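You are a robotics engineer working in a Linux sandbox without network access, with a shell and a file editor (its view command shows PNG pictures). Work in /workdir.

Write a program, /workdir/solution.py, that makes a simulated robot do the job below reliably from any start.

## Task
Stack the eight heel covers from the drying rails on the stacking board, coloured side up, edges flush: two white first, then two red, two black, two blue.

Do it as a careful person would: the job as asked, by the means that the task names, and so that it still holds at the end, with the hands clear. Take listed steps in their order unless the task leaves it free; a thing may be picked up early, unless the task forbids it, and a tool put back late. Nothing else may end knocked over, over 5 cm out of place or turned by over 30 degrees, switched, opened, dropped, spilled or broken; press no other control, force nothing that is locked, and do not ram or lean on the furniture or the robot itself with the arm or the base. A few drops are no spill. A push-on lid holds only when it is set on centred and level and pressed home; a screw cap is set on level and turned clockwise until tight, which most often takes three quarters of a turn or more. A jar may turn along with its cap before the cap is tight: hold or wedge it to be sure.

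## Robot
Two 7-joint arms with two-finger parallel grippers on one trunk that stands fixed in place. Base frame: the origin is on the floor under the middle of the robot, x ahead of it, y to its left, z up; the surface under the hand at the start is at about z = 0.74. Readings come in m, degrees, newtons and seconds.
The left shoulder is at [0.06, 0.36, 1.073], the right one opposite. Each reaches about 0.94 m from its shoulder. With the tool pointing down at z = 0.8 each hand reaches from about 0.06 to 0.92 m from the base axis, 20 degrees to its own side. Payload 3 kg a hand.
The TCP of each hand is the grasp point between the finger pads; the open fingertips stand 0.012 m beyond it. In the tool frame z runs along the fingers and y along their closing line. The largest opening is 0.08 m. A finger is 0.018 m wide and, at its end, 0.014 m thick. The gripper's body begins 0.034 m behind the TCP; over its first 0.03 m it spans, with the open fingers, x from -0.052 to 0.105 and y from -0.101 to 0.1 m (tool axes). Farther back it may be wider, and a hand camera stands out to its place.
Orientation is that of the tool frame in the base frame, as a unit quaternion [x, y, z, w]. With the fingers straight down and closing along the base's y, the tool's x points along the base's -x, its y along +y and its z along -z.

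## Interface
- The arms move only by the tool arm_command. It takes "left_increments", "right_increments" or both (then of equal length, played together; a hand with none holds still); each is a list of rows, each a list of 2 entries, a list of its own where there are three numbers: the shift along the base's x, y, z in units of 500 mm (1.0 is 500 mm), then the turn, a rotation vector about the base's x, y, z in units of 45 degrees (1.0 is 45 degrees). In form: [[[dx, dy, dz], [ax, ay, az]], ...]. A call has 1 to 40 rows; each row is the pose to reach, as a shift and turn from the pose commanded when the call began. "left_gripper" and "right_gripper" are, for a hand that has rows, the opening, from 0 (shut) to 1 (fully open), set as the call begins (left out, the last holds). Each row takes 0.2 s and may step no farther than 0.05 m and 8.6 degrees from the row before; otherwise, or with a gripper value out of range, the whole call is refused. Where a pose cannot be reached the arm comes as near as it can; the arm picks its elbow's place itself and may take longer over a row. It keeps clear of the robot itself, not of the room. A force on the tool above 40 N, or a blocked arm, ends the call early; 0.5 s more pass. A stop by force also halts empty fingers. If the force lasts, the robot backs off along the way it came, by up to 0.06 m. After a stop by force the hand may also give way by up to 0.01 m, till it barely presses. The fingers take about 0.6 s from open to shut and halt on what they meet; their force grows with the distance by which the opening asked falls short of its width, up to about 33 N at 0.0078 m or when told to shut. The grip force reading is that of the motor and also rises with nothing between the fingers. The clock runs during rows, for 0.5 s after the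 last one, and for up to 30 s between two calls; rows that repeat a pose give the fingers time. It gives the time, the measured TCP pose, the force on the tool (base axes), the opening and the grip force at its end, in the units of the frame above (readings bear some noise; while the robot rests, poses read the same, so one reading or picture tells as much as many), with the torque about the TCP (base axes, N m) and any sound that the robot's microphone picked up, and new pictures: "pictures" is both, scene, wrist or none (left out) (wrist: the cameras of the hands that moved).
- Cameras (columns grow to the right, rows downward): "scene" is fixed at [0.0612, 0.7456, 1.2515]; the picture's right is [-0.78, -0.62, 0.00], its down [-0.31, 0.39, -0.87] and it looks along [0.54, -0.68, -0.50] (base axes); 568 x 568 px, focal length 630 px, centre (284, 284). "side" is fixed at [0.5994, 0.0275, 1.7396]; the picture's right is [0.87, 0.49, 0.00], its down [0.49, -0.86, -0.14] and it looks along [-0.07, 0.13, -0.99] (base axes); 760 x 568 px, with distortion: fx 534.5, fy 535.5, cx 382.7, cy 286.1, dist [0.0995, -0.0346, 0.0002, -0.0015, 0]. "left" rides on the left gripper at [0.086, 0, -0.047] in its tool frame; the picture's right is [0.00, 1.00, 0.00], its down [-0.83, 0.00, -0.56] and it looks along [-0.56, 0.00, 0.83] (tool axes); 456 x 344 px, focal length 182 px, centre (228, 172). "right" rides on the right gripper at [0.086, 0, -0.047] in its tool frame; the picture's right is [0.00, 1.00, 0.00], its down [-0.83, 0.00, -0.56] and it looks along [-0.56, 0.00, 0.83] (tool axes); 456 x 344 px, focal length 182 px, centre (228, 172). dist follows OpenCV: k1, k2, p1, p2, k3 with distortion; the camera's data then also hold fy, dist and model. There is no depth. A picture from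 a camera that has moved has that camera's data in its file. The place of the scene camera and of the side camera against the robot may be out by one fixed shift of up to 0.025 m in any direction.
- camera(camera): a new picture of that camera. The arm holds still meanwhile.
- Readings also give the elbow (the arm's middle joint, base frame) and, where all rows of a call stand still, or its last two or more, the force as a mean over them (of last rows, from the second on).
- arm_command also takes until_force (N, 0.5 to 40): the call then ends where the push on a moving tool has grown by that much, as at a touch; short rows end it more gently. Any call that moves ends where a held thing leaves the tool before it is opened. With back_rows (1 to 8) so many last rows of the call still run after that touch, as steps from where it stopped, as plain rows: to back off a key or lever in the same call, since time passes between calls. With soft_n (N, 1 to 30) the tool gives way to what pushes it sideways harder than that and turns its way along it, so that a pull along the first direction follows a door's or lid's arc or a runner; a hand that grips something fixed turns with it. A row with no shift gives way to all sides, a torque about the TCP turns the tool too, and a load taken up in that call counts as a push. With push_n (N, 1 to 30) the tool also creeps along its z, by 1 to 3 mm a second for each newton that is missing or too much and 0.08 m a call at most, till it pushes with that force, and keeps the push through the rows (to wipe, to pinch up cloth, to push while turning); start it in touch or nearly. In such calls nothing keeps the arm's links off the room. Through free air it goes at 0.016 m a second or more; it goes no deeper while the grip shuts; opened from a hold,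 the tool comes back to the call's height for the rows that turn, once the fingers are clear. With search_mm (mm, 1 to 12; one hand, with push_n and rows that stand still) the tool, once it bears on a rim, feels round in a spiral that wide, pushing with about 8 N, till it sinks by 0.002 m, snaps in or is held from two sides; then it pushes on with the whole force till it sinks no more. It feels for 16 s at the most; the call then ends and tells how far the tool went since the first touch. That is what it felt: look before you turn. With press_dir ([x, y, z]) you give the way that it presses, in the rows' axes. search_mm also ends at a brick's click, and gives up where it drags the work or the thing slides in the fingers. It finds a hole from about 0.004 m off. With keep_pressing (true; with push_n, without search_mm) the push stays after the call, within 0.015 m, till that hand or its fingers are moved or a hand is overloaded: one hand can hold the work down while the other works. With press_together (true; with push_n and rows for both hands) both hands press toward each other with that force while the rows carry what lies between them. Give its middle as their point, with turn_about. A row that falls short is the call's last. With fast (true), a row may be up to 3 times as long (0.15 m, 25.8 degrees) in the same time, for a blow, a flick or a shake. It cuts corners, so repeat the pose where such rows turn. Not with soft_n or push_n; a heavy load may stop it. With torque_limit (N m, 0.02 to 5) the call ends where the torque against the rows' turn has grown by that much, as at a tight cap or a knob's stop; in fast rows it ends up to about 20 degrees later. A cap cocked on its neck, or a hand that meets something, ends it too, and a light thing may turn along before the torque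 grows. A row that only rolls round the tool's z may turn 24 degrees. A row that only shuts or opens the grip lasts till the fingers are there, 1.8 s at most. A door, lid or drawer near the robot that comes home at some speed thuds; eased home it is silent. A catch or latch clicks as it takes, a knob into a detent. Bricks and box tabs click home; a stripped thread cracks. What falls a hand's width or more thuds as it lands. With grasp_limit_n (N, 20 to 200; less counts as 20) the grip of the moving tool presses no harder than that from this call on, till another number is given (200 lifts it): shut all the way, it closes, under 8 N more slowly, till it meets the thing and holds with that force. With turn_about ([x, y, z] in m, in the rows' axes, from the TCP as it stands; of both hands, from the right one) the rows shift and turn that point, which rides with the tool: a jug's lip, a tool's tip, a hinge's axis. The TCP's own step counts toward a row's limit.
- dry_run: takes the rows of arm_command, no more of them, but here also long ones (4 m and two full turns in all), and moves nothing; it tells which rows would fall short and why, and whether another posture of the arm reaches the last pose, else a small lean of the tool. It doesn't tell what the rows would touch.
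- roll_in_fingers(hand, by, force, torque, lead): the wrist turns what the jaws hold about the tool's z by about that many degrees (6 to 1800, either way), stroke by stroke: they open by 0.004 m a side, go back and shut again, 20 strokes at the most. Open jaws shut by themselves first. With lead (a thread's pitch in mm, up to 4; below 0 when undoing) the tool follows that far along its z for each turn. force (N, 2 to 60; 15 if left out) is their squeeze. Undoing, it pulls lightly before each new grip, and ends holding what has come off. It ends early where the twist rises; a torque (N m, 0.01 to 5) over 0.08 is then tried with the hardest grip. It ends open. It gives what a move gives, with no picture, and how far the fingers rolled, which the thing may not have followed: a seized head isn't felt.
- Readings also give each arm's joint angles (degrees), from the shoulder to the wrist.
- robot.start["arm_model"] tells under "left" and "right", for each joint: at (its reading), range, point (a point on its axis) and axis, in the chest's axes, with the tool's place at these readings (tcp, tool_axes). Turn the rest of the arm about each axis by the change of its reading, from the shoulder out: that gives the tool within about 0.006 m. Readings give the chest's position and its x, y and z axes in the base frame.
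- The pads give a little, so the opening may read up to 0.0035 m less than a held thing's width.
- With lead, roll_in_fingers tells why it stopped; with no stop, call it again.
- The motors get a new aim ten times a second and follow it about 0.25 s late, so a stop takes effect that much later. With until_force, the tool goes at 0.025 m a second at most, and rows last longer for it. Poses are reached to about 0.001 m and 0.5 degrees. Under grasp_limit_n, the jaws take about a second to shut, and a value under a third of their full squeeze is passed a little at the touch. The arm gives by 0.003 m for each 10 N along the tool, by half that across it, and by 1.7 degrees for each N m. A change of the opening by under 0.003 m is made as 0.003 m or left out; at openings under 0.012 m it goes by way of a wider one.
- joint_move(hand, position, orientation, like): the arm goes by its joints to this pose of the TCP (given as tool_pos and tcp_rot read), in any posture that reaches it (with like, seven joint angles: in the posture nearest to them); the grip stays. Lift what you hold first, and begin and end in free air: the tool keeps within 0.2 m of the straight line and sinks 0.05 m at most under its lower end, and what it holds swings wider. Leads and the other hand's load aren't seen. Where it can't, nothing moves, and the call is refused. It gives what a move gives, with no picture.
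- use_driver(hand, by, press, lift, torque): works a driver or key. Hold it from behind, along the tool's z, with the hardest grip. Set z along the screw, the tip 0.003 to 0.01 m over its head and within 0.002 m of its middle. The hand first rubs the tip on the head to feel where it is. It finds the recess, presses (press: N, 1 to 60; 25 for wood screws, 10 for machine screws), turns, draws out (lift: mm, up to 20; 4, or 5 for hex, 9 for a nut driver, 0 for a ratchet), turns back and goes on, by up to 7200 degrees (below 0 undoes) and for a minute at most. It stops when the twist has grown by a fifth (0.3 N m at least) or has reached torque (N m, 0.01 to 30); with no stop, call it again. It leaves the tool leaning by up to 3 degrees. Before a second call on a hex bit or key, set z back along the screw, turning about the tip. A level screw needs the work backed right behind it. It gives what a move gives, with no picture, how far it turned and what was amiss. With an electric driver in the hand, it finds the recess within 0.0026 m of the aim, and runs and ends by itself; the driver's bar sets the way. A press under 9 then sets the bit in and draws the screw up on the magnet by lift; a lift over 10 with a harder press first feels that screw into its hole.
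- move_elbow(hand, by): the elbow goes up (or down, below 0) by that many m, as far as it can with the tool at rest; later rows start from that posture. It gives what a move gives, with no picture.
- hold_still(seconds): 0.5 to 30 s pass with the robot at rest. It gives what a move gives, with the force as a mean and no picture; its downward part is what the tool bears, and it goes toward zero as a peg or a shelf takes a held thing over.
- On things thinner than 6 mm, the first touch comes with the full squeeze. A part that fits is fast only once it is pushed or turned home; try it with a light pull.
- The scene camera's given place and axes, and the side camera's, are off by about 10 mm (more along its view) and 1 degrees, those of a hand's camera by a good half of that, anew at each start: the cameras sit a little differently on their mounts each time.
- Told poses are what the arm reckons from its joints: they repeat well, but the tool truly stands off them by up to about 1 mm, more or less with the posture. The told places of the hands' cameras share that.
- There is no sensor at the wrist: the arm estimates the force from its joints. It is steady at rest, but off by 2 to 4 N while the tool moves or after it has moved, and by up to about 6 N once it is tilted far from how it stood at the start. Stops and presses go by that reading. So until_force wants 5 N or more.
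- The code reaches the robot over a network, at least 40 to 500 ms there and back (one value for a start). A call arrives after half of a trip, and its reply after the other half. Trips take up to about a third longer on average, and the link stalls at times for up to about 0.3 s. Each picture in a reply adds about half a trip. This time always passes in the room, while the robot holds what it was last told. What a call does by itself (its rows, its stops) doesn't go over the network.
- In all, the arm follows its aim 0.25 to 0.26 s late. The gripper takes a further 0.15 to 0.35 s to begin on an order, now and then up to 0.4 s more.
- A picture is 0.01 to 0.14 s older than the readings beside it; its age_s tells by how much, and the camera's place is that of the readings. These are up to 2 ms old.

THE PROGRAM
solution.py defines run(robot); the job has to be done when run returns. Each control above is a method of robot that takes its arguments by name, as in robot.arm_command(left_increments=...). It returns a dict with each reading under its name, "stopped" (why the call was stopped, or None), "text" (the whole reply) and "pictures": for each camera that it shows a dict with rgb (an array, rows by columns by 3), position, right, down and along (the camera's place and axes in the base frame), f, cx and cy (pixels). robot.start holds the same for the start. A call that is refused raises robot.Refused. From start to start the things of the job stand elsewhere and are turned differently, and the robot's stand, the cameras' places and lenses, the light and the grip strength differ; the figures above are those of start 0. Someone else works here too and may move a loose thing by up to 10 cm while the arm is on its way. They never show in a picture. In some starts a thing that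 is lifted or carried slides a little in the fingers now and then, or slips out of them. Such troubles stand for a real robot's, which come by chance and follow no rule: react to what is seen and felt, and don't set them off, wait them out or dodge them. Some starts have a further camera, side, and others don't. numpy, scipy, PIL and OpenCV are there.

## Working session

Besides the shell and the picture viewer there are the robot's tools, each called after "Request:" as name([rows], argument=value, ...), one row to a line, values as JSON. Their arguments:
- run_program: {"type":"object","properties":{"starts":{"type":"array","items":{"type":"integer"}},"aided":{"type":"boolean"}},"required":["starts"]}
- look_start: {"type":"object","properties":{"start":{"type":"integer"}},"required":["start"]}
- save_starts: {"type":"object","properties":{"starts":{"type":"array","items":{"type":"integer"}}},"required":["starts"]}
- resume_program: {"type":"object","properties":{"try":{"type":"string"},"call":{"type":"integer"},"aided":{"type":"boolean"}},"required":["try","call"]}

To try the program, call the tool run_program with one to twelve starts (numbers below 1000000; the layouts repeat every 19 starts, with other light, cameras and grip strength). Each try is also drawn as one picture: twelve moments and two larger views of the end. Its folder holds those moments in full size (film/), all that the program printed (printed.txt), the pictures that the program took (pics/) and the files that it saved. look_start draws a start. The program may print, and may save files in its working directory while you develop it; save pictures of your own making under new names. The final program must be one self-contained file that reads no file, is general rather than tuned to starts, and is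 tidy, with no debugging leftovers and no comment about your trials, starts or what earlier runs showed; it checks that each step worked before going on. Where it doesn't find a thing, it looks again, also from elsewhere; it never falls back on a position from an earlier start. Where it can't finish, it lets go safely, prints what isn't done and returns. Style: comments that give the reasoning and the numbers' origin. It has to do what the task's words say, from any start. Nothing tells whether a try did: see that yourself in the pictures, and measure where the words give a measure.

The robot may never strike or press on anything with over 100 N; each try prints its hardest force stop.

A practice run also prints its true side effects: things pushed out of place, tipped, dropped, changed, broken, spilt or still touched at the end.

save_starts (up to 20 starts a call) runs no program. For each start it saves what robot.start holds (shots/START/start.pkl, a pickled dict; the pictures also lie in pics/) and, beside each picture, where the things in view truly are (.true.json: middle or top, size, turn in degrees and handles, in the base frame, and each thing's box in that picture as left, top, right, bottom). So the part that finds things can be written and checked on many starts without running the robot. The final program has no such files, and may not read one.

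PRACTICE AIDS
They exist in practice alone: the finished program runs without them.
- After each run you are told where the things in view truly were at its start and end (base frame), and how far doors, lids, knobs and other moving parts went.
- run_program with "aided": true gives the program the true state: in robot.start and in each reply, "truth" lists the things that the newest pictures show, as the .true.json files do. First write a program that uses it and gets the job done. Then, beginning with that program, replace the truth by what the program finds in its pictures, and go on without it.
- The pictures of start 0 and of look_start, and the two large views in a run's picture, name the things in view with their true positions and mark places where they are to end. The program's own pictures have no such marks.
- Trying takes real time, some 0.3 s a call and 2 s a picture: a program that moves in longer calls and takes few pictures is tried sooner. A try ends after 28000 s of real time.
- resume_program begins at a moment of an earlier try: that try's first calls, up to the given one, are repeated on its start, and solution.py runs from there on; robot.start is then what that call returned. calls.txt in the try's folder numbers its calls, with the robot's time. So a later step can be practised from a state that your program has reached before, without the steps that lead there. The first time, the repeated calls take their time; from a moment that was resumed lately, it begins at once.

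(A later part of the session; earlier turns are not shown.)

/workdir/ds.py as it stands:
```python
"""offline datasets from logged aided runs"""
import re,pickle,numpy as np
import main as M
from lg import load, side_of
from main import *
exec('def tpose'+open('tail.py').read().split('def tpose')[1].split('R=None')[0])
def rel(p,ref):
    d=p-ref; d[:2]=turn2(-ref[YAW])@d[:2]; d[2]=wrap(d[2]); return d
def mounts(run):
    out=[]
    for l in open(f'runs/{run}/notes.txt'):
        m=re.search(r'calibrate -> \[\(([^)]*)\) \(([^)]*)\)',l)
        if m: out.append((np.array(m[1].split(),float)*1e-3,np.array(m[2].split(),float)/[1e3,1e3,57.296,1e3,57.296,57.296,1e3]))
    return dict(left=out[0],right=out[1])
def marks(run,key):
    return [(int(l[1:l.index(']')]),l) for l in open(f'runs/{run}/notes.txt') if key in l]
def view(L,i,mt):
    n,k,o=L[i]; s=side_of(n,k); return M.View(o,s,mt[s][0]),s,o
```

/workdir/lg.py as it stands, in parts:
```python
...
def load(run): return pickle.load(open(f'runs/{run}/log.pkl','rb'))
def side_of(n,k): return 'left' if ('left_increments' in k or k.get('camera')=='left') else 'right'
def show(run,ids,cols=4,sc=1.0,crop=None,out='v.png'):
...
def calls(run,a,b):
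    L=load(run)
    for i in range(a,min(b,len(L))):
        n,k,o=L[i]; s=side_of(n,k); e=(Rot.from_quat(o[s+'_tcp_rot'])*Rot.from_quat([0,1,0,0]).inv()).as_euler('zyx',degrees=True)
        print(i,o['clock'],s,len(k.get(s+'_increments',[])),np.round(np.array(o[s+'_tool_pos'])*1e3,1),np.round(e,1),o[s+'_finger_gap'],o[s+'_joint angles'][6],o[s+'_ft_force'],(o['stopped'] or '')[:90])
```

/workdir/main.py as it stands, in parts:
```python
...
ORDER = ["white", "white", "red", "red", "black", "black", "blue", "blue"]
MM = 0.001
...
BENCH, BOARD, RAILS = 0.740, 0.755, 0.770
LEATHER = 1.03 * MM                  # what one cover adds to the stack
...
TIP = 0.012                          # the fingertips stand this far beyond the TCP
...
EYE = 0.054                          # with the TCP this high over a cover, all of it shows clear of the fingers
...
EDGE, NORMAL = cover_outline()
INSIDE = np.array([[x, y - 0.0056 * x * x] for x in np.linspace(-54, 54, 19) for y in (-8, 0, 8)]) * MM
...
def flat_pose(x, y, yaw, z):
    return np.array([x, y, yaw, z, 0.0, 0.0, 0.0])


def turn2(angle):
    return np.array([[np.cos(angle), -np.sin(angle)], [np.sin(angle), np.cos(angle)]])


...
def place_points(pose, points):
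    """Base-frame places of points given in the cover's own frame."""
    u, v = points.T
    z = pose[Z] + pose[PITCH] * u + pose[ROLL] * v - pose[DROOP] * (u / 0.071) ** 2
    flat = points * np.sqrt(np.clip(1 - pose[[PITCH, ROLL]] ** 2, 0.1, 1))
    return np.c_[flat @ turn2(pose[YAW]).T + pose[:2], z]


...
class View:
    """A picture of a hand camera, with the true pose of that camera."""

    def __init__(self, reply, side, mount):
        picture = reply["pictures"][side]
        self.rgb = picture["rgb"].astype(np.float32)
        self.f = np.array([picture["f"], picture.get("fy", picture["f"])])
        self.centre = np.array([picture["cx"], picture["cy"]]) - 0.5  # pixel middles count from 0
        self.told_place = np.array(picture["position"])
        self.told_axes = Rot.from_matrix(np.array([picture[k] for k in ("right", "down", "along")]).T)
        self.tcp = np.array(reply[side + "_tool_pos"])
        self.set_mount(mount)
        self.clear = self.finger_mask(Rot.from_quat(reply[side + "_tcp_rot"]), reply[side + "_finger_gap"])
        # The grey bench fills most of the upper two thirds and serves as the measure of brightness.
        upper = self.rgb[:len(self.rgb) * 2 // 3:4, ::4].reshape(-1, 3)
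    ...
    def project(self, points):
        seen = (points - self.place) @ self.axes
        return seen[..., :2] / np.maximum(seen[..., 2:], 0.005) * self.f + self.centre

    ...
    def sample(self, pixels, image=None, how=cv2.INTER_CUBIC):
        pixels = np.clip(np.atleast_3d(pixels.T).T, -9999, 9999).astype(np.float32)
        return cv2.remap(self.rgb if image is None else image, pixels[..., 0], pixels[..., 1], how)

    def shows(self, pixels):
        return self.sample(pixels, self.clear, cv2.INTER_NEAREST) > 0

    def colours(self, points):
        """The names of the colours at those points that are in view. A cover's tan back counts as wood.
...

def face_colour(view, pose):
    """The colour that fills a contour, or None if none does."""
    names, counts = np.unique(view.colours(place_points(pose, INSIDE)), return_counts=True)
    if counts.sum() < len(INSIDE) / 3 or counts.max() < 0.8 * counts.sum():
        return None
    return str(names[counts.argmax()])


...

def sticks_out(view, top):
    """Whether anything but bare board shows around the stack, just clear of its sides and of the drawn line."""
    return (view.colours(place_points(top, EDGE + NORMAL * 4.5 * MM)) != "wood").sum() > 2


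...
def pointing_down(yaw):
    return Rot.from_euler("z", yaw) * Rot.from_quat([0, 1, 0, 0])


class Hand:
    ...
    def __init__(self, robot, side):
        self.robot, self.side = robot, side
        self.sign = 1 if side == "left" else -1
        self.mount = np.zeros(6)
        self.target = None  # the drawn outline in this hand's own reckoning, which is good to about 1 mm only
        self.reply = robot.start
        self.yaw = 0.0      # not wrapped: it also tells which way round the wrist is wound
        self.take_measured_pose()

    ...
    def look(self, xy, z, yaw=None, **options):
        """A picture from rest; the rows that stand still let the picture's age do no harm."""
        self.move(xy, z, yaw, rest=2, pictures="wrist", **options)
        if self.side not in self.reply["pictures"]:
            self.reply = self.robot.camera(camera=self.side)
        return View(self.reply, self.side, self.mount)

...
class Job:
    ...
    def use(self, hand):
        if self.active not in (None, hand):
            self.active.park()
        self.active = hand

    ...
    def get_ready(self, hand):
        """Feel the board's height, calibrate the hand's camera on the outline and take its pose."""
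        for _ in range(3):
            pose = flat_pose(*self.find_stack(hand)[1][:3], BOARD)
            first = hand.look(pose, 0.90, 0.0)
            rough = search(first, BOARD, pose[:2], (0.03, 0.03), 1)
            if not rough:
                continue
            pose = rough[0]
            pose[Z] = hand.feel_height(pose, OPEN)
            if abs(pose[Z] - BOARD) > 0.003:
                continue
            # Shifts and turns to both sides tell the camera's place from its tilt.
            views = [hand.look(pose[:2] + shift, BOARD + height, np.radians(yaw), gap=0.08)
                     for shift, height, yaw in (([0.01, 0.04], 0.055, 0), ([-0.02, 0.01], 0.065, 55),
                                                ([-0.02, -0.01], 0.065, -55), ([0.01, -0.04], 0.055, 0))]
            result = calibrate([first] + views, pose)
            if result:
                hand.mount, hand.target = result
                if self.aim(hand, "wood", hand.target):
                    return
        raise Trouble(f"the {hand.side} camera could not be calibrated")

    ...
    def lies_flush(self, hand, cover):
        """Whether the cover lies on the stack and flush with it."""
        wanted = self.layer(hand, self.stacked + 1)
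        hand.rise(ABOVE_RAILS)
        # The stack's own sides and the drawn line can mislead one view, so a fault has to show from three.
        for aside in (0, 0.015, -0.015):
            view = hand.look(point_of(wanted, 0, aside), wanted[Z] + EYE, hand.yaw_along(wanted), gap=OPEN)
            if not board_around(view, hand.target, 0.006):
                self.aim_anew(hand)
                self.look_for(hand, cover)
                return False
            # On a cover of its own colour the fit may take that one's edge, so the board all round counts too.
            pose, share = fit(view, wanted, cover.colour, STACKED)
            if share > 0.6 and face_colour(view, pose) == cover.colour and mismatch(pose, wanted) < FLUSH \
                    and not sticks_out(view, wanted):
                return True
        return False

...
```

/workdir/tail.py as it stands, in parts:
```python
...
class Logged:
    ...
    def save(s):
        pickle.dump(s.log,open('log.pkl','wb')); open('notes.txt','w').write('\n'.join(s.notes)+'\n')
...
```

```bash
cd /workdir && python -c "
import lg
lg.show('021_start402',[14,38,41,44,47,48],3,1.1)"; python - <<'E'
from ds import *
run='021_start402'; L=load(run); mt=mounts(run)
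for i in (14,38,41,44,47,48):
    v,s,o=view(L,i,mt); p=flat_pose(0.5948,0.3045,0,0.771) if i<47 else flat_pose(*v.tcp[:2],0 if i==47 else np.radians(30),v.tcp[2]-TIP)
    px=v.project(place_points(p,INSIDE)); c=v.sample(px).reshape(-1,3)[v.shows(px).ravel()]
    print(i,'grey',v.grey,'g pct',np.percentile(c[:,1],[10,50,75,90]).round(),'rgb',np.median(c,0).round(),dict(zip(*np.unique(v.colours(place_points(p,INSIDE)),return_counts=True))))
E
```

```text
14 grey 97.0 g pct [164. 175. 184. 193.] rgb [171. 175. 216.] {np.str_('blue'): np.int64(11), np.str_('white'): np.int64(46)}
38 grey 98.0 g pct [166. 174. 185. 194.] rgb [171. 174. 216.] {np.str_('blue'): np.int64(15), np.str_('white'): np.int64(42)}
41 grey 100.0 g pct [187. 198. 202. 208.] rgb [195. 198. 244.] {np.str_('blue'): np.int64(11), np.str_('white'): np.int64(46)}
44 grey 107.0 g pct [125. 167. 177. 180.] rgb [164. 167. 207.] {np.str_('blue'): np.int64(5), np.str_('white'): np.int64(52)}
47 grey 95.0 g pct [ 97. 120. 145. 148.] rgb [118. 120. 146.] {np.str_('blue'): np.int64(1), np.str_('white'): np.int64(55)}
48 grey 97.0 g pct [105. 116. 133. 141.] rgb [115. 116. 144.] {np.str_('blue'): np.int64(16), np.str_('white'): np.int64(40)}
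```

View /workdir/v.png

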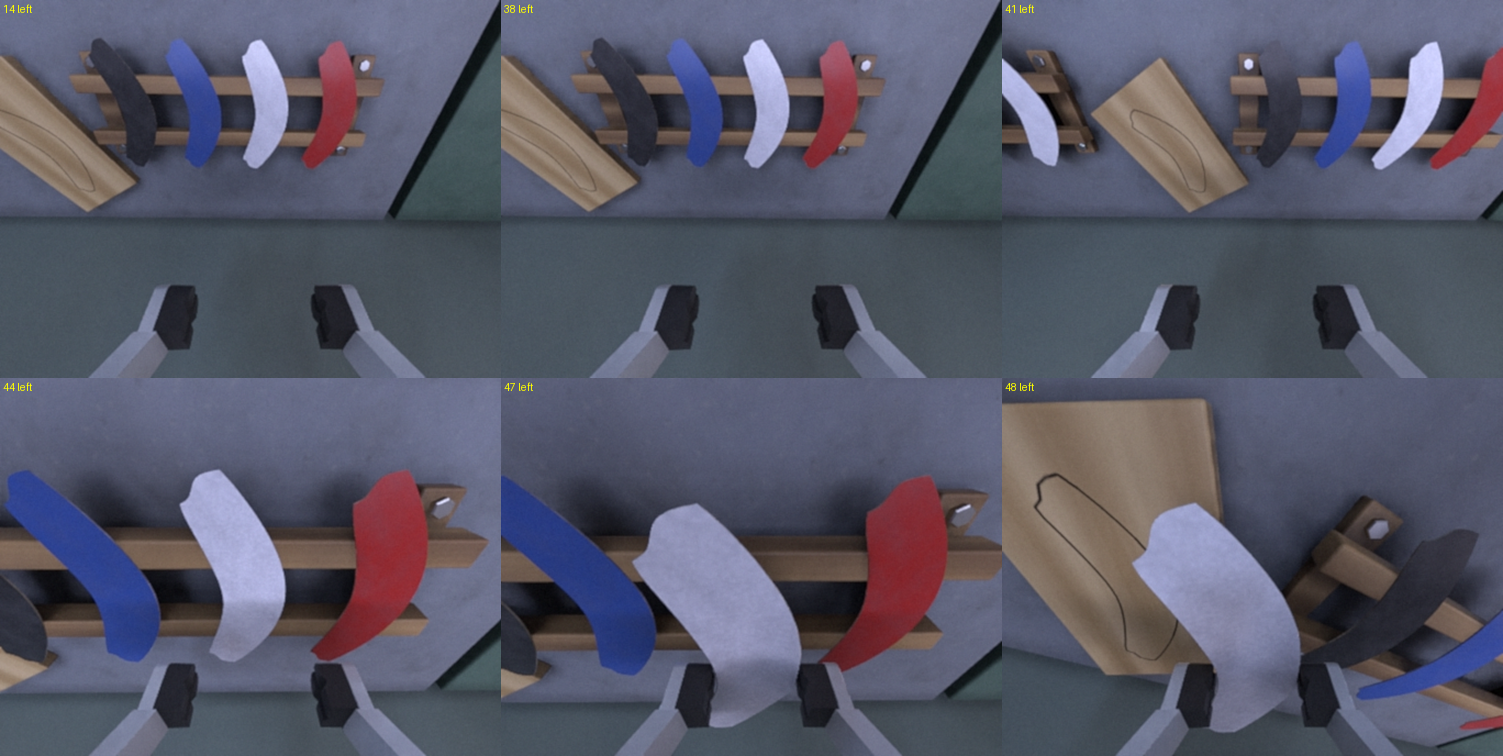

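```bash
cd /workdir && cat > t20.py <<'E'
from ds import *
import glob,os
def bench(v):
    upper=v.rgb[:len(v.rgb)*2//3:4,::4].reshape(-1,3); gr=upper.min(1)/(upper.max(1)+1)
    return np.median(upper[gr>=min(0.75,np.percentile(gr,80))],axis=0)
def shank(v,o,s):
    tool=Rot.from_quat(o[s+'_tcp_rot']); gap=o[s+'_finger_gap']
    P=np.array([[0.009,sg*(gap/2+y),z] for sg in(-1,1) for y in (0.0105,0.012) for z in np.linspace(-0.006,0.006,7)])
    return np.median(v.sample(v.project(v.tcp+tool.apply(P))).reshape(-1,3),axis=0)
def mid(v):
    h,w=v.rgb.shape[:2]; return np.median(v.rgb[h//10:h//2:3,w//8:-w//8:3].reshape(-1,3),axis=0)
rows=[]
runs=[os.path.basename(d) for p in ('013','014','016','021') for d in sorted(glob.glob(f'runs/{p}_*'))]
for run in runs:
    L=load(run); mt=mounts(run); first={}
    for i,l in marks(run,'contours ->'):
        v,s,o=view(L,i,mt); first.setdefault(s,(bench(v),mid(v)))
    for i,l in marks(run,'fit still_held white')+marks(run,'fit tried white'):
        v,s,o=view(L,i,mt); z=TIP if 'held' in l else EYE
        P=np.array([[*(v.tcp[:2]+turn2(a)@[r,0]),v.tcp[2]-z] for a in np.arange(0,6.2,.5) for r in (0.004,0.008)])
        w=np.median(v.sample(v.project(P)).reshape(-1,3),axis=0)
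        rows.append([w,bench(v),shank(v,o,s),*first[s]])
R=np.array(rows); R=R/R[:,:,1:2]; print(len(R))
q=[0,1,50,99,100]
print('raw white r/g',np.percentile(R[:,0,0],q).round(2),'b/r',np.percentile(R[:,0,2]/R[:,0,0],q).round(2))
for j,nm in enumerate(('bench/view','finger/view','bench/first','mid/first'),1):
    W=R[:,0]/R[:,j]; print(nm,'r/g',np.percentile(W[:,0],q).round(2),'b/r',np.percentile(W[:,2]/W[:,0],q).round(2))
E
python t20.py; grep -E "^\[(12[0-9]|13[0-9]|14[0-9])\]" runs/021_start401/notes.txt | cut -c1-120 | head -30; grep -B5 -E "still_held -> False|aim_anew" runs/021_start40[3568]/notes.txt | grep -E "fit|False|anew" | cut -c14-140
```

```text
513
raw white r/g [0.91 0.92 1.   1.08 1.1 ] b/r [0.88 0.91 1.04 1.3  1.31]
bench/view r/g [0.86 0.88 1.02 1.05 1.05] b/r [0.94 0.95 0.99 1.36 1.41]
finger/view r/g [0.96 0.97 1.01 1.04 1.05] b/r [0.96 0.97 1.02 1.12 1.14]
bench/first r/g [0.95 0.96 1.02 1.05 1.06] b/r [0.92 0.95 1.   1.11 1.13]
mid/first r/g [0.92 0.93 1.   1.04 1.05] b/r [0.94 0.94 1.07 1.27 1.3 ]
[120]    fit still_held blue (-0.6 -0.1 -0.4 -1.1 -2.1 0.5 0.0) 0.55 mm 1.0
[120]    fit still_held blue (-0.7 0.3 0.3 -6.6 -2.6 -10.6 -2.7) 0.51 mm 0.9
[120] still_held -> True
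[121]    fit still_held blue (-0.4 0.0 0.0 -1.5 -2.0 0.8 0.4) 0.56 mm 0.4
[121]    fit still_held blue (-2.4 -1.6 -2.6 -4.4 -0.7 -8.4 -1.9) 0.42 mm 5.9
[121] still_held -> True
[125]    fit lies_flush blue (-0.4 0.2 0.0 -0.0 -0.0 0.0 0.0) 0.91 mm 0.4
[126]    fit lies_flush blue (-0.5 0.2 0.1 -0.0 -0.0 0.0 -0.0) 0.86 mm 0.6
[127]    fit lies_flush blue (-0.5 0.0 0.1 -0.0 -0.0 0.0 0.0) 0.95 mm 0.5
[127] lies_flush -> False
[128]    fit tried blue (-0.3 0.1 0.0 -0.0 -0.0 0.0 0.0) 0.90 mm 0.4
[128] locate -> True
[137]    fit still_held blue (0.0 0.0 0.0 0.0 0.0 0.0 0.0) 0.00 mm 0.0
[137]    fit still_held blue (0.0 0.0 0.0 0.0 0.0 0.0 0.0) 0.00 mm 0.0
[137] still_held -> False
[137] > put_back right 0.22
[140] pick -> False
[142]    fit tried blue (0.0 0.0 0.0 0.0 0.0 0.0 0.0) 0.00 mm 0.0
[142]    fit tried blue (6.1 -4.4 -9.7 -0.5 -0.0 0.2 1.4) 0.11 mm 16.1
[142]    fit tried blue (7.8 -4.7 -10.7 -1.4 -0.2 -0.1 -0.8) 0.20 mm 17.9
[142]    fit tried blue (0.6 -3.0 0.4 -1.2 0.0 -0.3 -0.2) 0.14 mm 3.6
[142]    fit tried blue (-1.3 -5.2 0.7 3.3 0.2 -0.1 0.1) 0.14 mm 6.2
[142] locate -> False
[142] > look_for right blue(645.0 -381.2 0.3 771.8 0.0 0.0 0.0)
[143] contours -> []
[144] contours -> []
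[145] contours -> []
[146] contours -> [[black (653.2 -226.1 -100.1 755.5 -2.2 8.9 -8.2)]]
[147] contours -> [[wood (616.1 -357.6 88.2 760.4 -2.7 3.3 16.5)]]
[148] contours -> [[wood (604.8 -278.5 87.7 772.9 -2.0 3.5 17.3)]]
t403/notes.txt-[182]    fit still_held blue (1.1 2.0 -0.1 -1.5 3.6 -4.0 -0.5) 0.32 mm 2.4
t403/notes.txt-[182]    fit lay blue (-0.1 0.8 -0.4 -0.0 0.0 0.0 0.0) 0.82 mm 1.3
t403/notes.txt-[183]    fit still_held blue (0.0 -0.5 2.0 -0.6 1.2 -0.3 0.9) 0.49 mm 3.1
t403/notes.txt-[183]    fit still_held blue (0.7 2.1 -1.2 -1.3 2.9 -2.5 0.3) 0.27 mm 3.6
t403/notes.txt:[183] still_held -> False
t405/notes.txt-[125]    fit still_held black (-0.1 0.1 0.9 -0.2 -1.7 2.2 0.1) 0.55 mm 1.2
t405/notes.txt-[125]    fit still_held black (0.1 -0.1 1.3 -5.8 -1.6 -10.0 -4.4) 0.54 mm 1.8
t405/notes.txt-[126]    fit still_held black (3.0 1.3 1.8 2.0 -0.4 -0.9 0.7) 0.46 mm 5.1
t405/notes.txt-[126]    fit still_held black (2.7 0.4 2.9 -3.5 -0.9 -12.2 -3.5) 0.41 mm 5.5
t405/notes.txt:[126] still_held -> False
t405/notes.txt-[137]    fit still_held black (0.7 -0.0 0.9 -0.2 -1.1 1.4 0.1) 0.55 mm 1.5
t405/notes.txt-[137]    fit still_held black (0.8 0.2 0.7 -6.1 -0.9 -11.0 -3.7) 0.53 mm 1.4
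t405/notes.txt-[138]    fit still_held black (3.1 1.0 1.8 2.1 0.4 -1.2 0.6) 0.48 mm 5.0
t405/notes.txt-[138]    fit still_held black (2.0 -2.2 4.8 -2.5 -1.2 -8.1 -2.7) 0.32 mm 8.9
t405/notes.txt:[138] still_held -> False
t405/notes.txt-[149]    fit still_held black (0.4 -0.1 1.0 -0.5 -0.8 1.9 0.1) 0.57 mm 1.5
t405/notes.txt-[149]    fit still_held black (0.7 -0.2 1.4 -5.9 -0.5 -10.1 -4.7) 0.58 mm 2.3
t405/notes.txt-[150]    fit still_held black (2.9 0.7 1.9 1.7 0.4 -0.9 0.7) 0.51 mm 4.7
t405/notes.txt-[150]    fit still_held black (1.8 -2.2 4.5 -3.1 -1.1 -8.3 -2.8) 0.32 mm 8.4
t405/notes.txt:[150] still_held -> False
t405/notes.txt-[161]    fit still_held black (-0.1 0.3 1.0 -0.4 -1.2 2.2 0.1) 0.57 mm 1.6
t405/notes.txt-[161]    fit still_held black (0.2 0.1 1.5 -5.9 -1.0 -9.8 -4.7) 0.57 mm 2.1
t405/notes.txt-[162]    fit still_held black (3.0 1.2 1.9 1.9 -0.1 -0.9 0.8) 0.48 mm 5.2
t405/notes.txt-[162]    fit still_held black (3.1 1.1 2.3 -3.8 -0.0 -13.0 -4.0) 0.49 mm 5.5
t405/notes.txt:[162] still_held -> False
t405/notes.txt-[194]    fit still_held black (-0.1 -0.3 0.4 -1.5 0.7 1.6 0.2) 0.57 mm 0.8
t405/notes.txt-[194]    fit still_held black (0.8 1.3 -0.5 -4.1 3.1 -5.4 -1.3) 0.34 mm 2.0
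t405/notes.txt-[194]    fit lay black (0.1 -2.6 2.3 -0.0 0.0 0.0 0.0) 0.70 mm 5.4
t405/notes.txt:[197] > aim_anew left
t405/notes.txt-[213]    fit tried blue (-0.4 0.2 -0.1 0.4 -0.4 -0.1 0.4) 1.00 mm 0.5
t405/notes.txt-[216]    fit still_held blue (0.0 0.0 0.0 0.0 0.0 0.0 0.0) 0.00 mm 0.0
t405/notes.txt-[216]    fit still_held blue (0.0 0.0 0.0 0.0 0.0 0.0 0.0) 0.00 mm 0.0
t405/notes.txt:[216] still_held -> False
t405/notes.txt-[234]    fit still_held blue (-0.4 0.0 0.3 0.1 1.0 0.5 0.6) 0.58 mm 0.5
t405/notes.txt-[234]    fit still_held blue (-0.2 0.1 0.4 -5.6 1.1 -11.6 -3.8) 0.55 mm 0.6
t405/notes.txt-[234]    fit lay black (-1.3 -2.4 2.3 -0.0 0.0 0.0 0.0) 0.66 mm 5.3
t405/notes.txt:[237] > aim_anew left
t406/notes.txt-[123]    fit still_held black (-0.4 0.0 0.8 -0.5 -1.0 0.9 -0.4) 0.58 mm 1.0
t406/notes.txt-[123]    fit still_held black (-0.3 0.2 0.6 -6.1 -0.6 -10.7 -4.0) 0.54 mm 0.9
t406/notes.txt-[124]    fit still_held black (1.0 0.9 1.8 1.3 0.6 -0.3 -0.5) 0.46 mm 3.6
t406/notes.txt-[124]    fit still_held black (1.3 -1.8 3.6 -4.0 -2.6 -8.5 -2.6) 0.37 mm 6.7
t406/notes.txt:[124] still_held -> False
t408/notes.txt-[123]    fit still_held black (-0.7 0.5 1.0 -0.6 -0.4 0.3 0.6) 0.55 mm 1.8
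t408/notes.txt-[123]    fit still_held black (0.4 1.8 0.4 -3.3 1.8 -6.6 -1.8) 0.36 mm 2.4
t408/notes.txt-[124]    fit still_held black (0.2 -1.2 4.5 0.9 -0.1 1.1 -0.4) 0.38 mm 6.9
t408/notes.txt-[124]    fit still_held black (-0.3 -0.6 4.6 -0.4 1.1 -1.6 -0.8) 0.23 mm 6.3
t408/notes.txt:[124] still_held -> False
t408/notes.txt-[135]    fit still_held black (-0.7 0.8 0.1 -0.2 -1.2 1.1 0.8) 0.53 mm 1.2
t408/notes.txt-[135]    fit still_held black (-0.4 0.7 0.4 -5.9 -0.9 -10.8 -4.1) 0.55 mm 1.3
t408/notes.txt-[136]    fit still_held black (1.3 1.7 1.9 1.4 0.6 0.5 -0.5) 0.46 mm 4.5
t408/notes.txt-[136]    fit still_held black (-0.7 -1.2 4.7 -3.8 -0.9 -9.4 -3.2) 0.35 mm 7.0
t408/notes.txt:[136] still_held -> False
```

```bash
cd /workdir && python - <<'E'
from ds import *
from PIL import Image,ImageDraw
ims=[]
for run,i,n in (('021_start401',125,8),('021_start401',126,8),('021_start405',126,None),('021_start405',194,5),('021_start405',216,None),('021_start405',234,6)):
    L=load(run); mt=mounts(run); v,s,o=view(L,i,mt); t=mt[s][1]
    sc=2; im=Image.fromarray(o['pictures'][s]['rgb']).resize((456*sc,344*sc),Image.LANCZOS); d=ImageDraw.Draw(im)
    if n==8:
        top=flat_pose(*t[:3],t[Z]+n*LEATHER); P=place_points(top,EDGE+NORMAL*4.5*MM); px=v.project(P); sh=v.shows(px).ravel()
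        for (x,y),nm in zip(px[sh],v.colours(P)): d.ellipse([(x+.5)*sc-1.5,(y+.5)*sc-1.5,(x+.5)*sc+1.5,(y+.5)*sc+1.5],fill='lime' if nm=='wood' else 'red')
        print(i,face_colour(v,top),dict(zip(*np.unique(v.colours(P),return_counts=True))),dict(zip(*np.unique(v.colours(place_points(top,INSIDE)),return_counts=True))))
    elif n:
        top=flat_pose(*t[:3],t[Z]+n*LEATHER)
        for x,y in v.project(place_points(top,EDGE)): d.point([(x+.5)*sc,(y+.5)*sc],fill='lime')
    im=im.crop((156,100,756,640)); ImageDraw.Draw(im).text((3,3),f'{run} {i}',fill='yellow'); ims.append(im)
M=Image.new('RGB',(1800,1080))
for j,im in enumerate(ims): M.paste(im,(j%3*600,j//3*540))
M.save('v.png')
E
python -c "
import lg; lg.calls('021_start405',211,220)"
```

```text
125 blue {np.str_('white'): np.int64(6), np.str_('wood'): np.int64(91)} {np.str_('blue'): np.int64(57)}
126 blue {np.str_('white'): np.int64(3), np.str_('wood'): np.int64(89)} {np.str_('blue'): np.int64(54)}
211 589.1 left 3 [672.2  56.2 792.2] [-10.9  -0.    0.1] 0.0499 24.9 [-0.2, 0.6, -3.4] 
212 590.7 left 4 [672.2  56.2 815.8] [-11.4   0.1   0.1] 0.0499 24.1 [-0.6, 1.1, -4.6] 
213 594.5 left 15 [645.2 326.8 825. ] [ 0.1  0.1 -0. ] 0.0499 9.8 [2.3, -0.7, -2.6] 
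214 597.8 left 8 [644.5 326.8 780.2] [ 0.1  0.  -0. ] 0.0499 10.8 [-0.5, -0.8, -2.8] 
215 598.9 left 1 [644.5 326.8 780.3] [ 0.1  0.  -0. ] 0.0343 10.8 [-0.5, -0.8, -2.8] 
216 601.0 left 7 [644.6 327.1 815.2] [ 0.  0. -0.] 0.0365 9.9 [-0.4, -1.1, -1.5] 
217 602.1 left 1 [644.5 327.1 815.1] [ 0.  0. -0.] 0.0365 9.9 [-0.4, -1.0, -1.5] 
218 604.0 left 6 [644.8 326.7 780. ] [ 0.  0. -0.] 0.0365 11.8 [1.0, -0.3, -1.5] 
219 605.3 left 1 [644.8 326.7 780.2] [ 0.  0. -0.] 0.0504 11.8 [1.1, -0.3, -1.5] 
```

View /workdir/v.png

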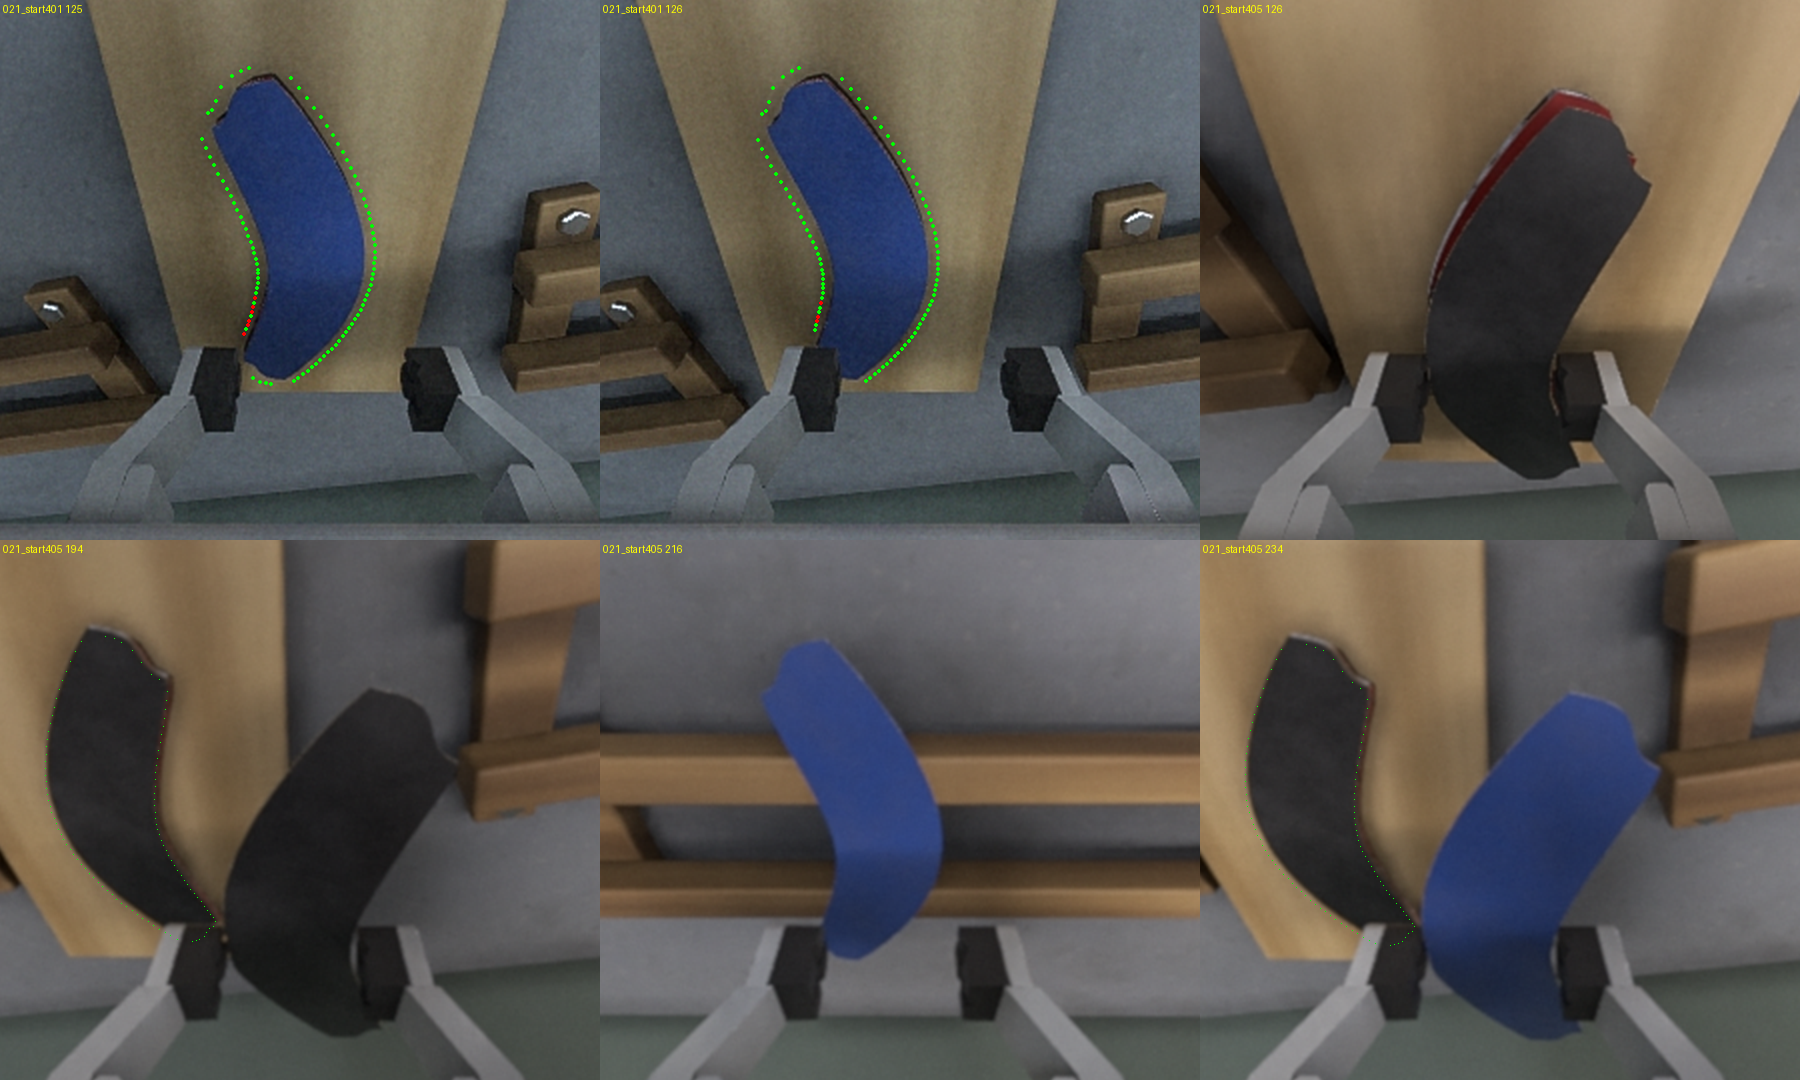

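```bash
cd /workdir && cat > t21.py <<'E'
from ds import *
import glob,os
def sel(px):
    gr=px.min(1)/(px.max(1)+1); return np.median(px[gr>=min(0.75,np.percentile(gr,80))],axis=0)
def mode(px):
    c=np.log((px[:,[0,2]]+1)/(px[:,1:2]+1)); m=np.zeros(2)
    for r in (0.35,0.2,0.1,0.1): m=np.median(c[np.linalg.norm(c-m,axis=1)<r],axis=0)
    return np.array([np.exp(m[0]),1,np.exp(m[1])])
rows=[];names=[]
runs=[os.path.basename(d) for p in ('013','014','016','021') for d in sorted(glob.glob(f'runs/{p}_*'))]
for run in runs:
    L=load(run); mt=mounts(run); first={}
    for i,l in marks(run,'contours ->'):
        v,s,o=view(L,i,mt); h=len(v.rgb)
        first.setdefault(s,(sel(v.rgb[:h//2:3,::3].reshape(-1,3)),sel(v.rgb[:h//3:3,::3].reshape(-1,3)),mode(v.rgb[:h//2:3,::3].reshape(-1,3)),mode(v.rgb[:h//3:3,::3].reshape(-1,3))))
    for i,l in marks(run,'fit still_held white')+marks(run,'fit tried white'):
        v,s,o=view(L,i,mt); z=TIP if 'held' in l else EYE
        P=np.array([[*(v.tcp[:2]+turn2(a)@[r,0]),v.tcp[2]-z] for a in np.arange(0,6.2,.5) for r in (0.004,0.008)])
        w=np.median(v.sample(v.project(P)).reshape(-1,3),axis=0)
        rows.append([w,*first[s]]); names.append((run,s,i))
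R=np.array(rows); R=R/R[:,:,1:2]; q=[0,1,10,50,90,99,100]
for j,nm in enumerate(('sel half','sel third','mode half','mode third'),1):
    W=R[:,0]/R[:,j]; print(nm,'r/g',np.percentile(W[:,0],q).round(2),'b/r',np.percentile(W[:,2]/W[:,0],q).round(2),names[np.argmax(W[:,2]/W[:,0])])
E
python t21.py; python - <<'E'
from PIL import Image
import glob
fs=sorted(glob.glob('/workdir/runs/021_*'))+sorted(glob.glob('/workdir/runs/016_*'))[:4]
import sys; sys.path.insert(0,'/workdir')
import os; os.chdir('/workdir')
from lg import *
M=Image.new('RGB',(304*6,229*2))
for j,d in enumerate(fs):
    L=load(os.path.basename(d)); M.paste(Image.fromarray(L[3][2]['pictures']['left']['rgb']).resize((304,229)),(j%6*304,j//6*229))
M.save('v.png')
E
```

```text
sel half r/g [0.92 0.93 1.   1.02 1.03 1.05 1.06] b/r [0.93 0.94 0.97 0.99 1.03 1.14 1.16] ('014_start202', 'left', 53)
sel third r/g [0.89 0.9  0.92 1.02 1.03 1.04 1.06] b/r [0.93 0.95 0.97 1.   1.13 1.2  1.22] ('013_start102', 'left', 51)
mode half r/g [0.87 0.89 1.   1.02 1.03 1.04 1.06] b/r [0.92 0.95 0.97 0.99 1.02 1.23 1.25] ('014_start202', 'left', 53)
mode third r/g [0.87 0.88 0.92 1.02 1.03 1.04 1.06] b/r [0.92 0.95 0.97 0.99 1.13 1.24 1.26] ('014_start202', 'left', 53)
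```

View /workdir/v.png

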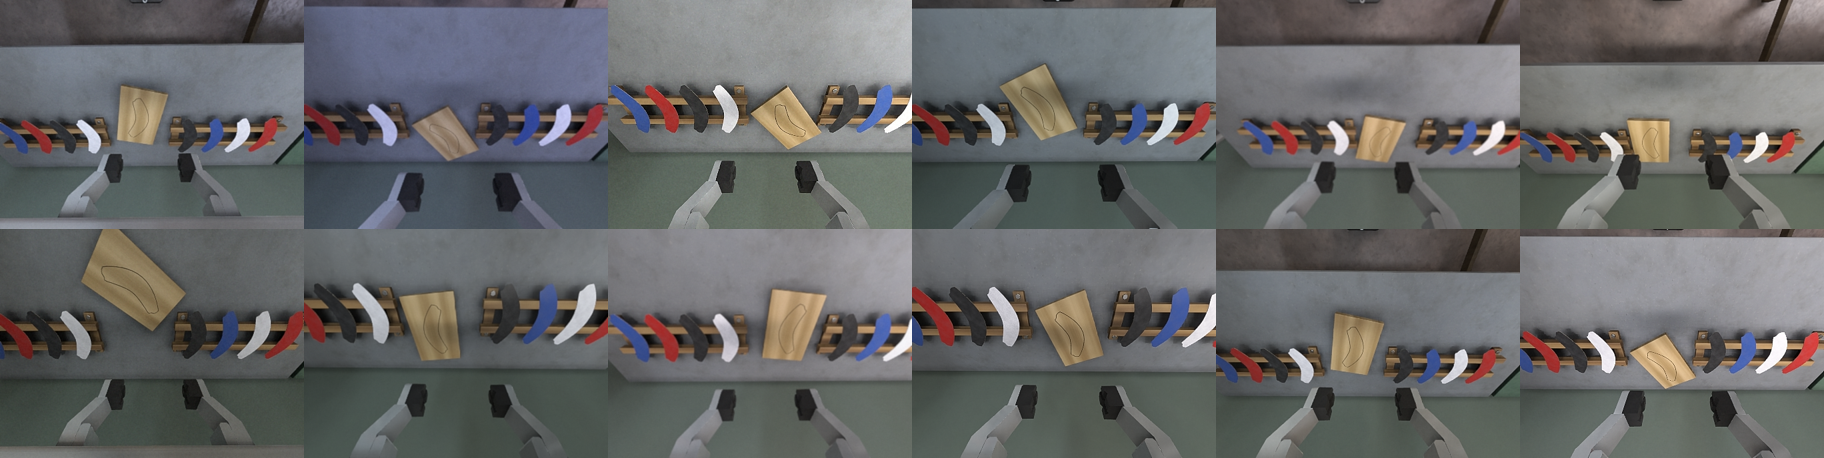

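```bash
cd /workdir && python - <<'E'
s=open('main.py').read()
def rep(a,b):
    global s
    assert s.count(a)==1,a
    s=s.replace(a,b)
rep('''    """A picture of a hand camera, with the true pose of that camera."""

    def __init__(self, reply, side, mount):
        picture = reply["pictures"][side]
        self.rgb = picture["rgb"].astype(np.float32)
''','''    """A picture of a hand camera, freed of its colour cast, with the true pose of that camera."""

    def __init__(self, reply, side, mount, cast):
        picture = reply["pictures"][side]
        self.rgb = (picture["rgb"] / cast).astype(np.float32)
''')
rep('''def face_colour(view, pose):''','''def colour_cast(view):
    """The tint that light and camera give to the grey bench, from a view high over its middle."""
    xs, ys = np.meshgrid(np.linspace(-0.06, 0.10, 30), np.linspace(-0.22, 0.22, 80))
    pixels = view.project(np.dstack([xs + view.tcp[0], ys + view.tcp[1], np.full_like(xs, BENCH)]))
    r, g, b = view.sample(pixels)[view.shows(pixels)].T + 1
    # Board and rails may fill half of that patch, and all of them lie on the warm side.
    return np.array([np.percentile(r / g, 30), 1, np.percentile(b / g, 70)])


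def face_colour(view, pose):''')
rep('''        self.mount = np.zeros(6)
''','''        self.mount, self.cast = np.zeros(6), np.ones(3)
''')
rep("return View(self.reply, self.side, self.mount)","return View(self.reply, self.side, self.mount, self.cast)")
rep('''        """Feel the board's height, calibrate the hand's camera on the outline and take its pose."""
''','''        """Feel the board's height, calibrate the hand's camera on the outline and take its pose."""
        self.use(hand)
        hand.cast = colour_cast(hand.look([0.47, 0.03], 0.98, 0.0))
''')
rep('''def sticks_out(view, top):
    """Whether anything but bare board shows around the stack, just clear of its sides and of the drawn line."""
    return (view.colours(place_points(top, EDGE + NORMAL * 4.5 * MM)) != "wood").sum() > 2
''','''def sticks_out(view, top, board):
    """Whether anything but bare board shows around the stack, just clear of its sides and of the drawn line.

    Seen slantwise the stack hides a part of the board, so a place counts only if it is covered at both heights.
    """
    rings = [place_points(level, EDGE + NORMAL * 3.5 * MM) for level in (top, board)]
    seen = np.all([view.shows(view.project(ring)).ravel() for ring in rings], axis=0)
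    return np.all([view.colours(ring[seen]) != "wood" for ring in rings], axis=0).sum() > 2
''')
rep("and not sticks_out(view, wanted):","and not sticks_out(view, wanted, hand.target):")
open('main.py','w').write(s)
t=open('ds.py').read()
t=t[:t.index('def view(')]+'''_C={}
def cast_of(L,s):
    if (id(L),s) not in _C:
        o=next(o for n,k,o in L[1:] if side_of(n,k)==s and s in o['pictures'])
        _C[id(L),s]=(colour_cast(M.View(o,s,np.zeros(6),np.ones(3))),L)
        if len(_C)>4: del _C[next(iter(_C))]
    return _C[id(L),s][0]
def view(L,i,mt):
    n,k,o=L[i]; s=side_of(n,k); return M.View(o,s,mt[s][0],cast_of(L,s)),s,o
'''
open('ds.py','w').write(t)
E
cat > t22.py <<'E'
"""colour margins after the balance, ring test"""
from ds import *
import glob,os
C={c:[] for c in ('white','red','black','blue','wood','shade')}; ring=[]; WB={'white':[],'black':[]}
runs=[os.path.basename(d) for p in ('013','014','016','017','018','020','021') for d in sorted(glob.glob(f'runs/{p}_*'))]
for run in runs:
    L=load(run); mt=mounts(run); ends=[i for i,_ in marks(run,'lies_flush -> True')]
    for i,l in marks(run,'still_held -> True')+marks(run,'locate -> True'):
        v,s,o=view(L,i,mt); col=ORDER[min(7,sum(e<i for e in ends))]; z=TIP if 'held' in l else EYE
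        yaw=(Rot.from_quat(o[s+'_tcp_rot'])*pointing_down(0).inv()).as_rotvec()[2]
        P=place_points(flat_pose(*v.tcp[:2],yaw,v.tcp[2]-z),np.array([[x,y] for x in np.linspace(-22,22,9) for y in(-7,0,7)])*MM)
        px=v.project(P); c=v.sample(px).reshape(-1,3)[v.shows(px).ravel()]
        if run[:3] not in('013','018','020'): C[col].append(c)
    if run[:3]=='013' or run.endswith('201') or run.endswith('405'): continue
    T=dict(marks(run,'TRUE'))
    for i,l in marks(run,'fit lies_flush'):
        v,s,o=view(L,i,mt); t=mt[s][1]; n=sum(e<i for e in ends)+1
        out=[]
        for m in (3,3.5,4):
            rings=[place_points(flat_pose(*t[:3],t[Z]+k*LEATHER),EDGE+NORMAL*m*MM) for k in (n,0)]
            seen=np.all([v.shows(v.project(r)).ravel() for r in rings],axis=0)
            out.append(int(np.all([v.colours(r[seen])!='wood' for r in rings],axis=0).sum()))
        ring.append((run,i,n,out,next((T[j] for j in (i,i+1,i+2) if j in T),'')))
        if run[:3] not in('018','020'):
            px=v.project(place_points(t,EDGE+NORMAL*14*MM)); C['wood'].append(v.sample(px).reshape(-1,3)[v.shows(px).ravel()])
q=[.1,1,50,99,99.9]
for col in ('white','black','red','blue','wood'):
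    r,g,b=np.vstack(C[col]).T
    print(col,'(r-8)/g',np.percentile((r-8)/g,q).round(2),'(b-8)/r',np.percentile((b-8)/r,q).round(2),'(r-8)/b',np.percentile((r-8)/b,q).round(2))
A=np.array([x[3] for x in ring if x[0][:3] not in('018','020')]); print(len(A),'ordinary: count>2',(A>2).sum(0),'max',A.max(0))
for x in ring:
    if x[0][:3] in('018','020') and x[4].startswith('[%d]'%x[1]) and not(x[0]=='020_start307' and x[1]>260): print(x[0][4:],x[1:4],x[4].split('TRUE')[1].strip()[-62:])
E
python t22.py
```

```text
white (r-8)/g [0.69 0.91 0.97 1.   1.01] (b-8)/r [0.63 0.84 0.93 0.98 0.99] (r-8)/b [0.71 0.89 0.96 1.02 1.04]
black (r-8)/g [0.42 0.55 0.76 0.88 0.92] (b-8)/r [0.41 0.54 0.72 0.84 0.87] (r-8)/b [0.45 0.58 0.78 0.9  0.94]
red (r-8)/g [2.   2.15 2.86 3.72 3.98] (b-8)/r [0.09 0.13 0.21 0.29 0.32] (r-8)/b [2.19 2.37 3.14 4.15 4.49]
blue (r-8)/g [0.36 0.43 0.57 0.68 0.7 ] (b-8)/r [1.55 1.67 2.08 2.49 2.65] (r-8)/b [0.2  0.24 0.34 0.42 0.45]
wood (r-8)/g [1.05 1.08 1.13 1.18 1.19] (b-8)/r [0.41 0.44 0.53 0.61 0.65] (r-8)/b [1.36 1.45 1.6  1.79 1.84]
163 ordinary: count>2 [0 0 0] max [0 0 0]
start308 (47, 1, [14, 6, 4]) False (5.9 -0.8 0.2)
start308 (68, 1, [0, 0, 0]) True (0.6 -0.5 -0.3)
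start308 (89, 2, [0, 0, 0]) True (0.1 -0.0 -0.4) (-0.8 0.3 0.5)
start308 (110, 3, [51, 51, 50]) False (0.1 -0.0 -0.4) (-0.8 0.3 0.5) (-0.2 5.6 0.0)
start308 (137, 3, [0, 0, 0]) True (0.0 0.3 0.0) (-0.8 0.6 0.5) (-1.4 0.8 0.5)
start308 (159, 4, [16, 12, 7]) False (-0.3 0.1 0.7) (-0.9 0.3 0.7) (-0.4 -0.6 5.7)
start308 (196, 4, [15, 11, 7]) False (-0.7 0.1 1.1) (-1.2 0.3 0.4) (-0.4 -0.6 5.7)
start308 (218, 4, [0, 0, 0]) True (-0.7 0.1 1.1) (-1.2 0.3 0.4) (-0.1 -0.0 0.4)
start308 (238, 5, [0, 0, 0]) True (-1.2 0.3 0.4) (-0.1 -0.0 0.4) (-0.2 -1.3 0.7)
start308 (260, 6, [20, 15, 6]) False (-0.6 0.5 0.3) (-0.7 -0.8 0.5) (-5.3 -3.1 0.0)
start308 (282, 6, [0, 0, 0]) True (-0.9 0.2 0.3) (-0.5 -1.2 0.7) (-0.6 0.5 0.3)
start308 (301, 7, [0, 0, 0]) True (-0.5 -1.2 0.7) (-0.6 0.5 0.3) (-1.3 0.0 0.2)
start308 (321, 8, [0, 0, 0]) True (-0.1 -0.0 0.4) (-0.8 -0.5 0.4) (-0.1 -0.0 0.4)
start312 (39, 1, [25, 21, 20]) False (6.9 1.8 0.0)
start307 (39, 1, [9, 5, 4]) False (6.1 -1.0 -0.3)
start307 (60, 1, [0, 0, 0]) True (1.0 -0.3 -0.5)
start307 (74, 2, [48, 48, 48]) False (0.5 -0.1 -0.2) (-0.6 -6.4 -0.4)
start307 (110, 2, [0, 0, 0]) True (0.5 -0.1 -0.2) (1.0 0.7 -0.2)
start307 (123, 3, [51, 50, 43]) False (0.5 -0.1 -0.2) (1.0 0.7 -0.2) (-0.1 4.8 -0.2)
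start307 (152, 3, [9, 0, 0]) True (0.3 -0.3 0.1) (1.0 0.7 -0.2) (0.1 3.3 0.1)
start307 (166, 4, [17, 12, 9]) False (1.5 -0.6 -0.1) (0.6 2.0 0.1) (0.2 0.6 4.8)
start307 (218, 4, [0, 0, 0]) True (1.7 -0.7 -0.3) (0.9 -1.7 -1.8) (-0.0 -1.1 0.1)
start307 (230, 5, [0, 0, 0]) True (0.9 -1.7 -1.8) (-0.0 -1.1 0.1) (0.5 -0.3 0.1)
start307 (243, 6, [8, 5, 4]) True (-0.5 0.2 0.1) (-0.0 1.1 0.1) (-4.6 -1.8 -0.5)
start312 (39, 1, [23, 19, 15]) False (6.7 -0.4 -0.8)
start312 (60, 1, [0, 0, 0]) True (0.3 -0.3 -0.8)
start312 (74, 2, [46, 43, 37]) False (1.3 0.4 -0.8) (1.6 -4.5 -0.6)
start312 (128, 2, [0, 0, 0]) True (1.2 2.1 -0.3) (1.4 1.1 0.1)
start312 (141, 3, [50, 50, 50]) False (1.2 2.1 -0.3) (1.4 1.1 0.1) (1.4 6.8 -0.8)
```

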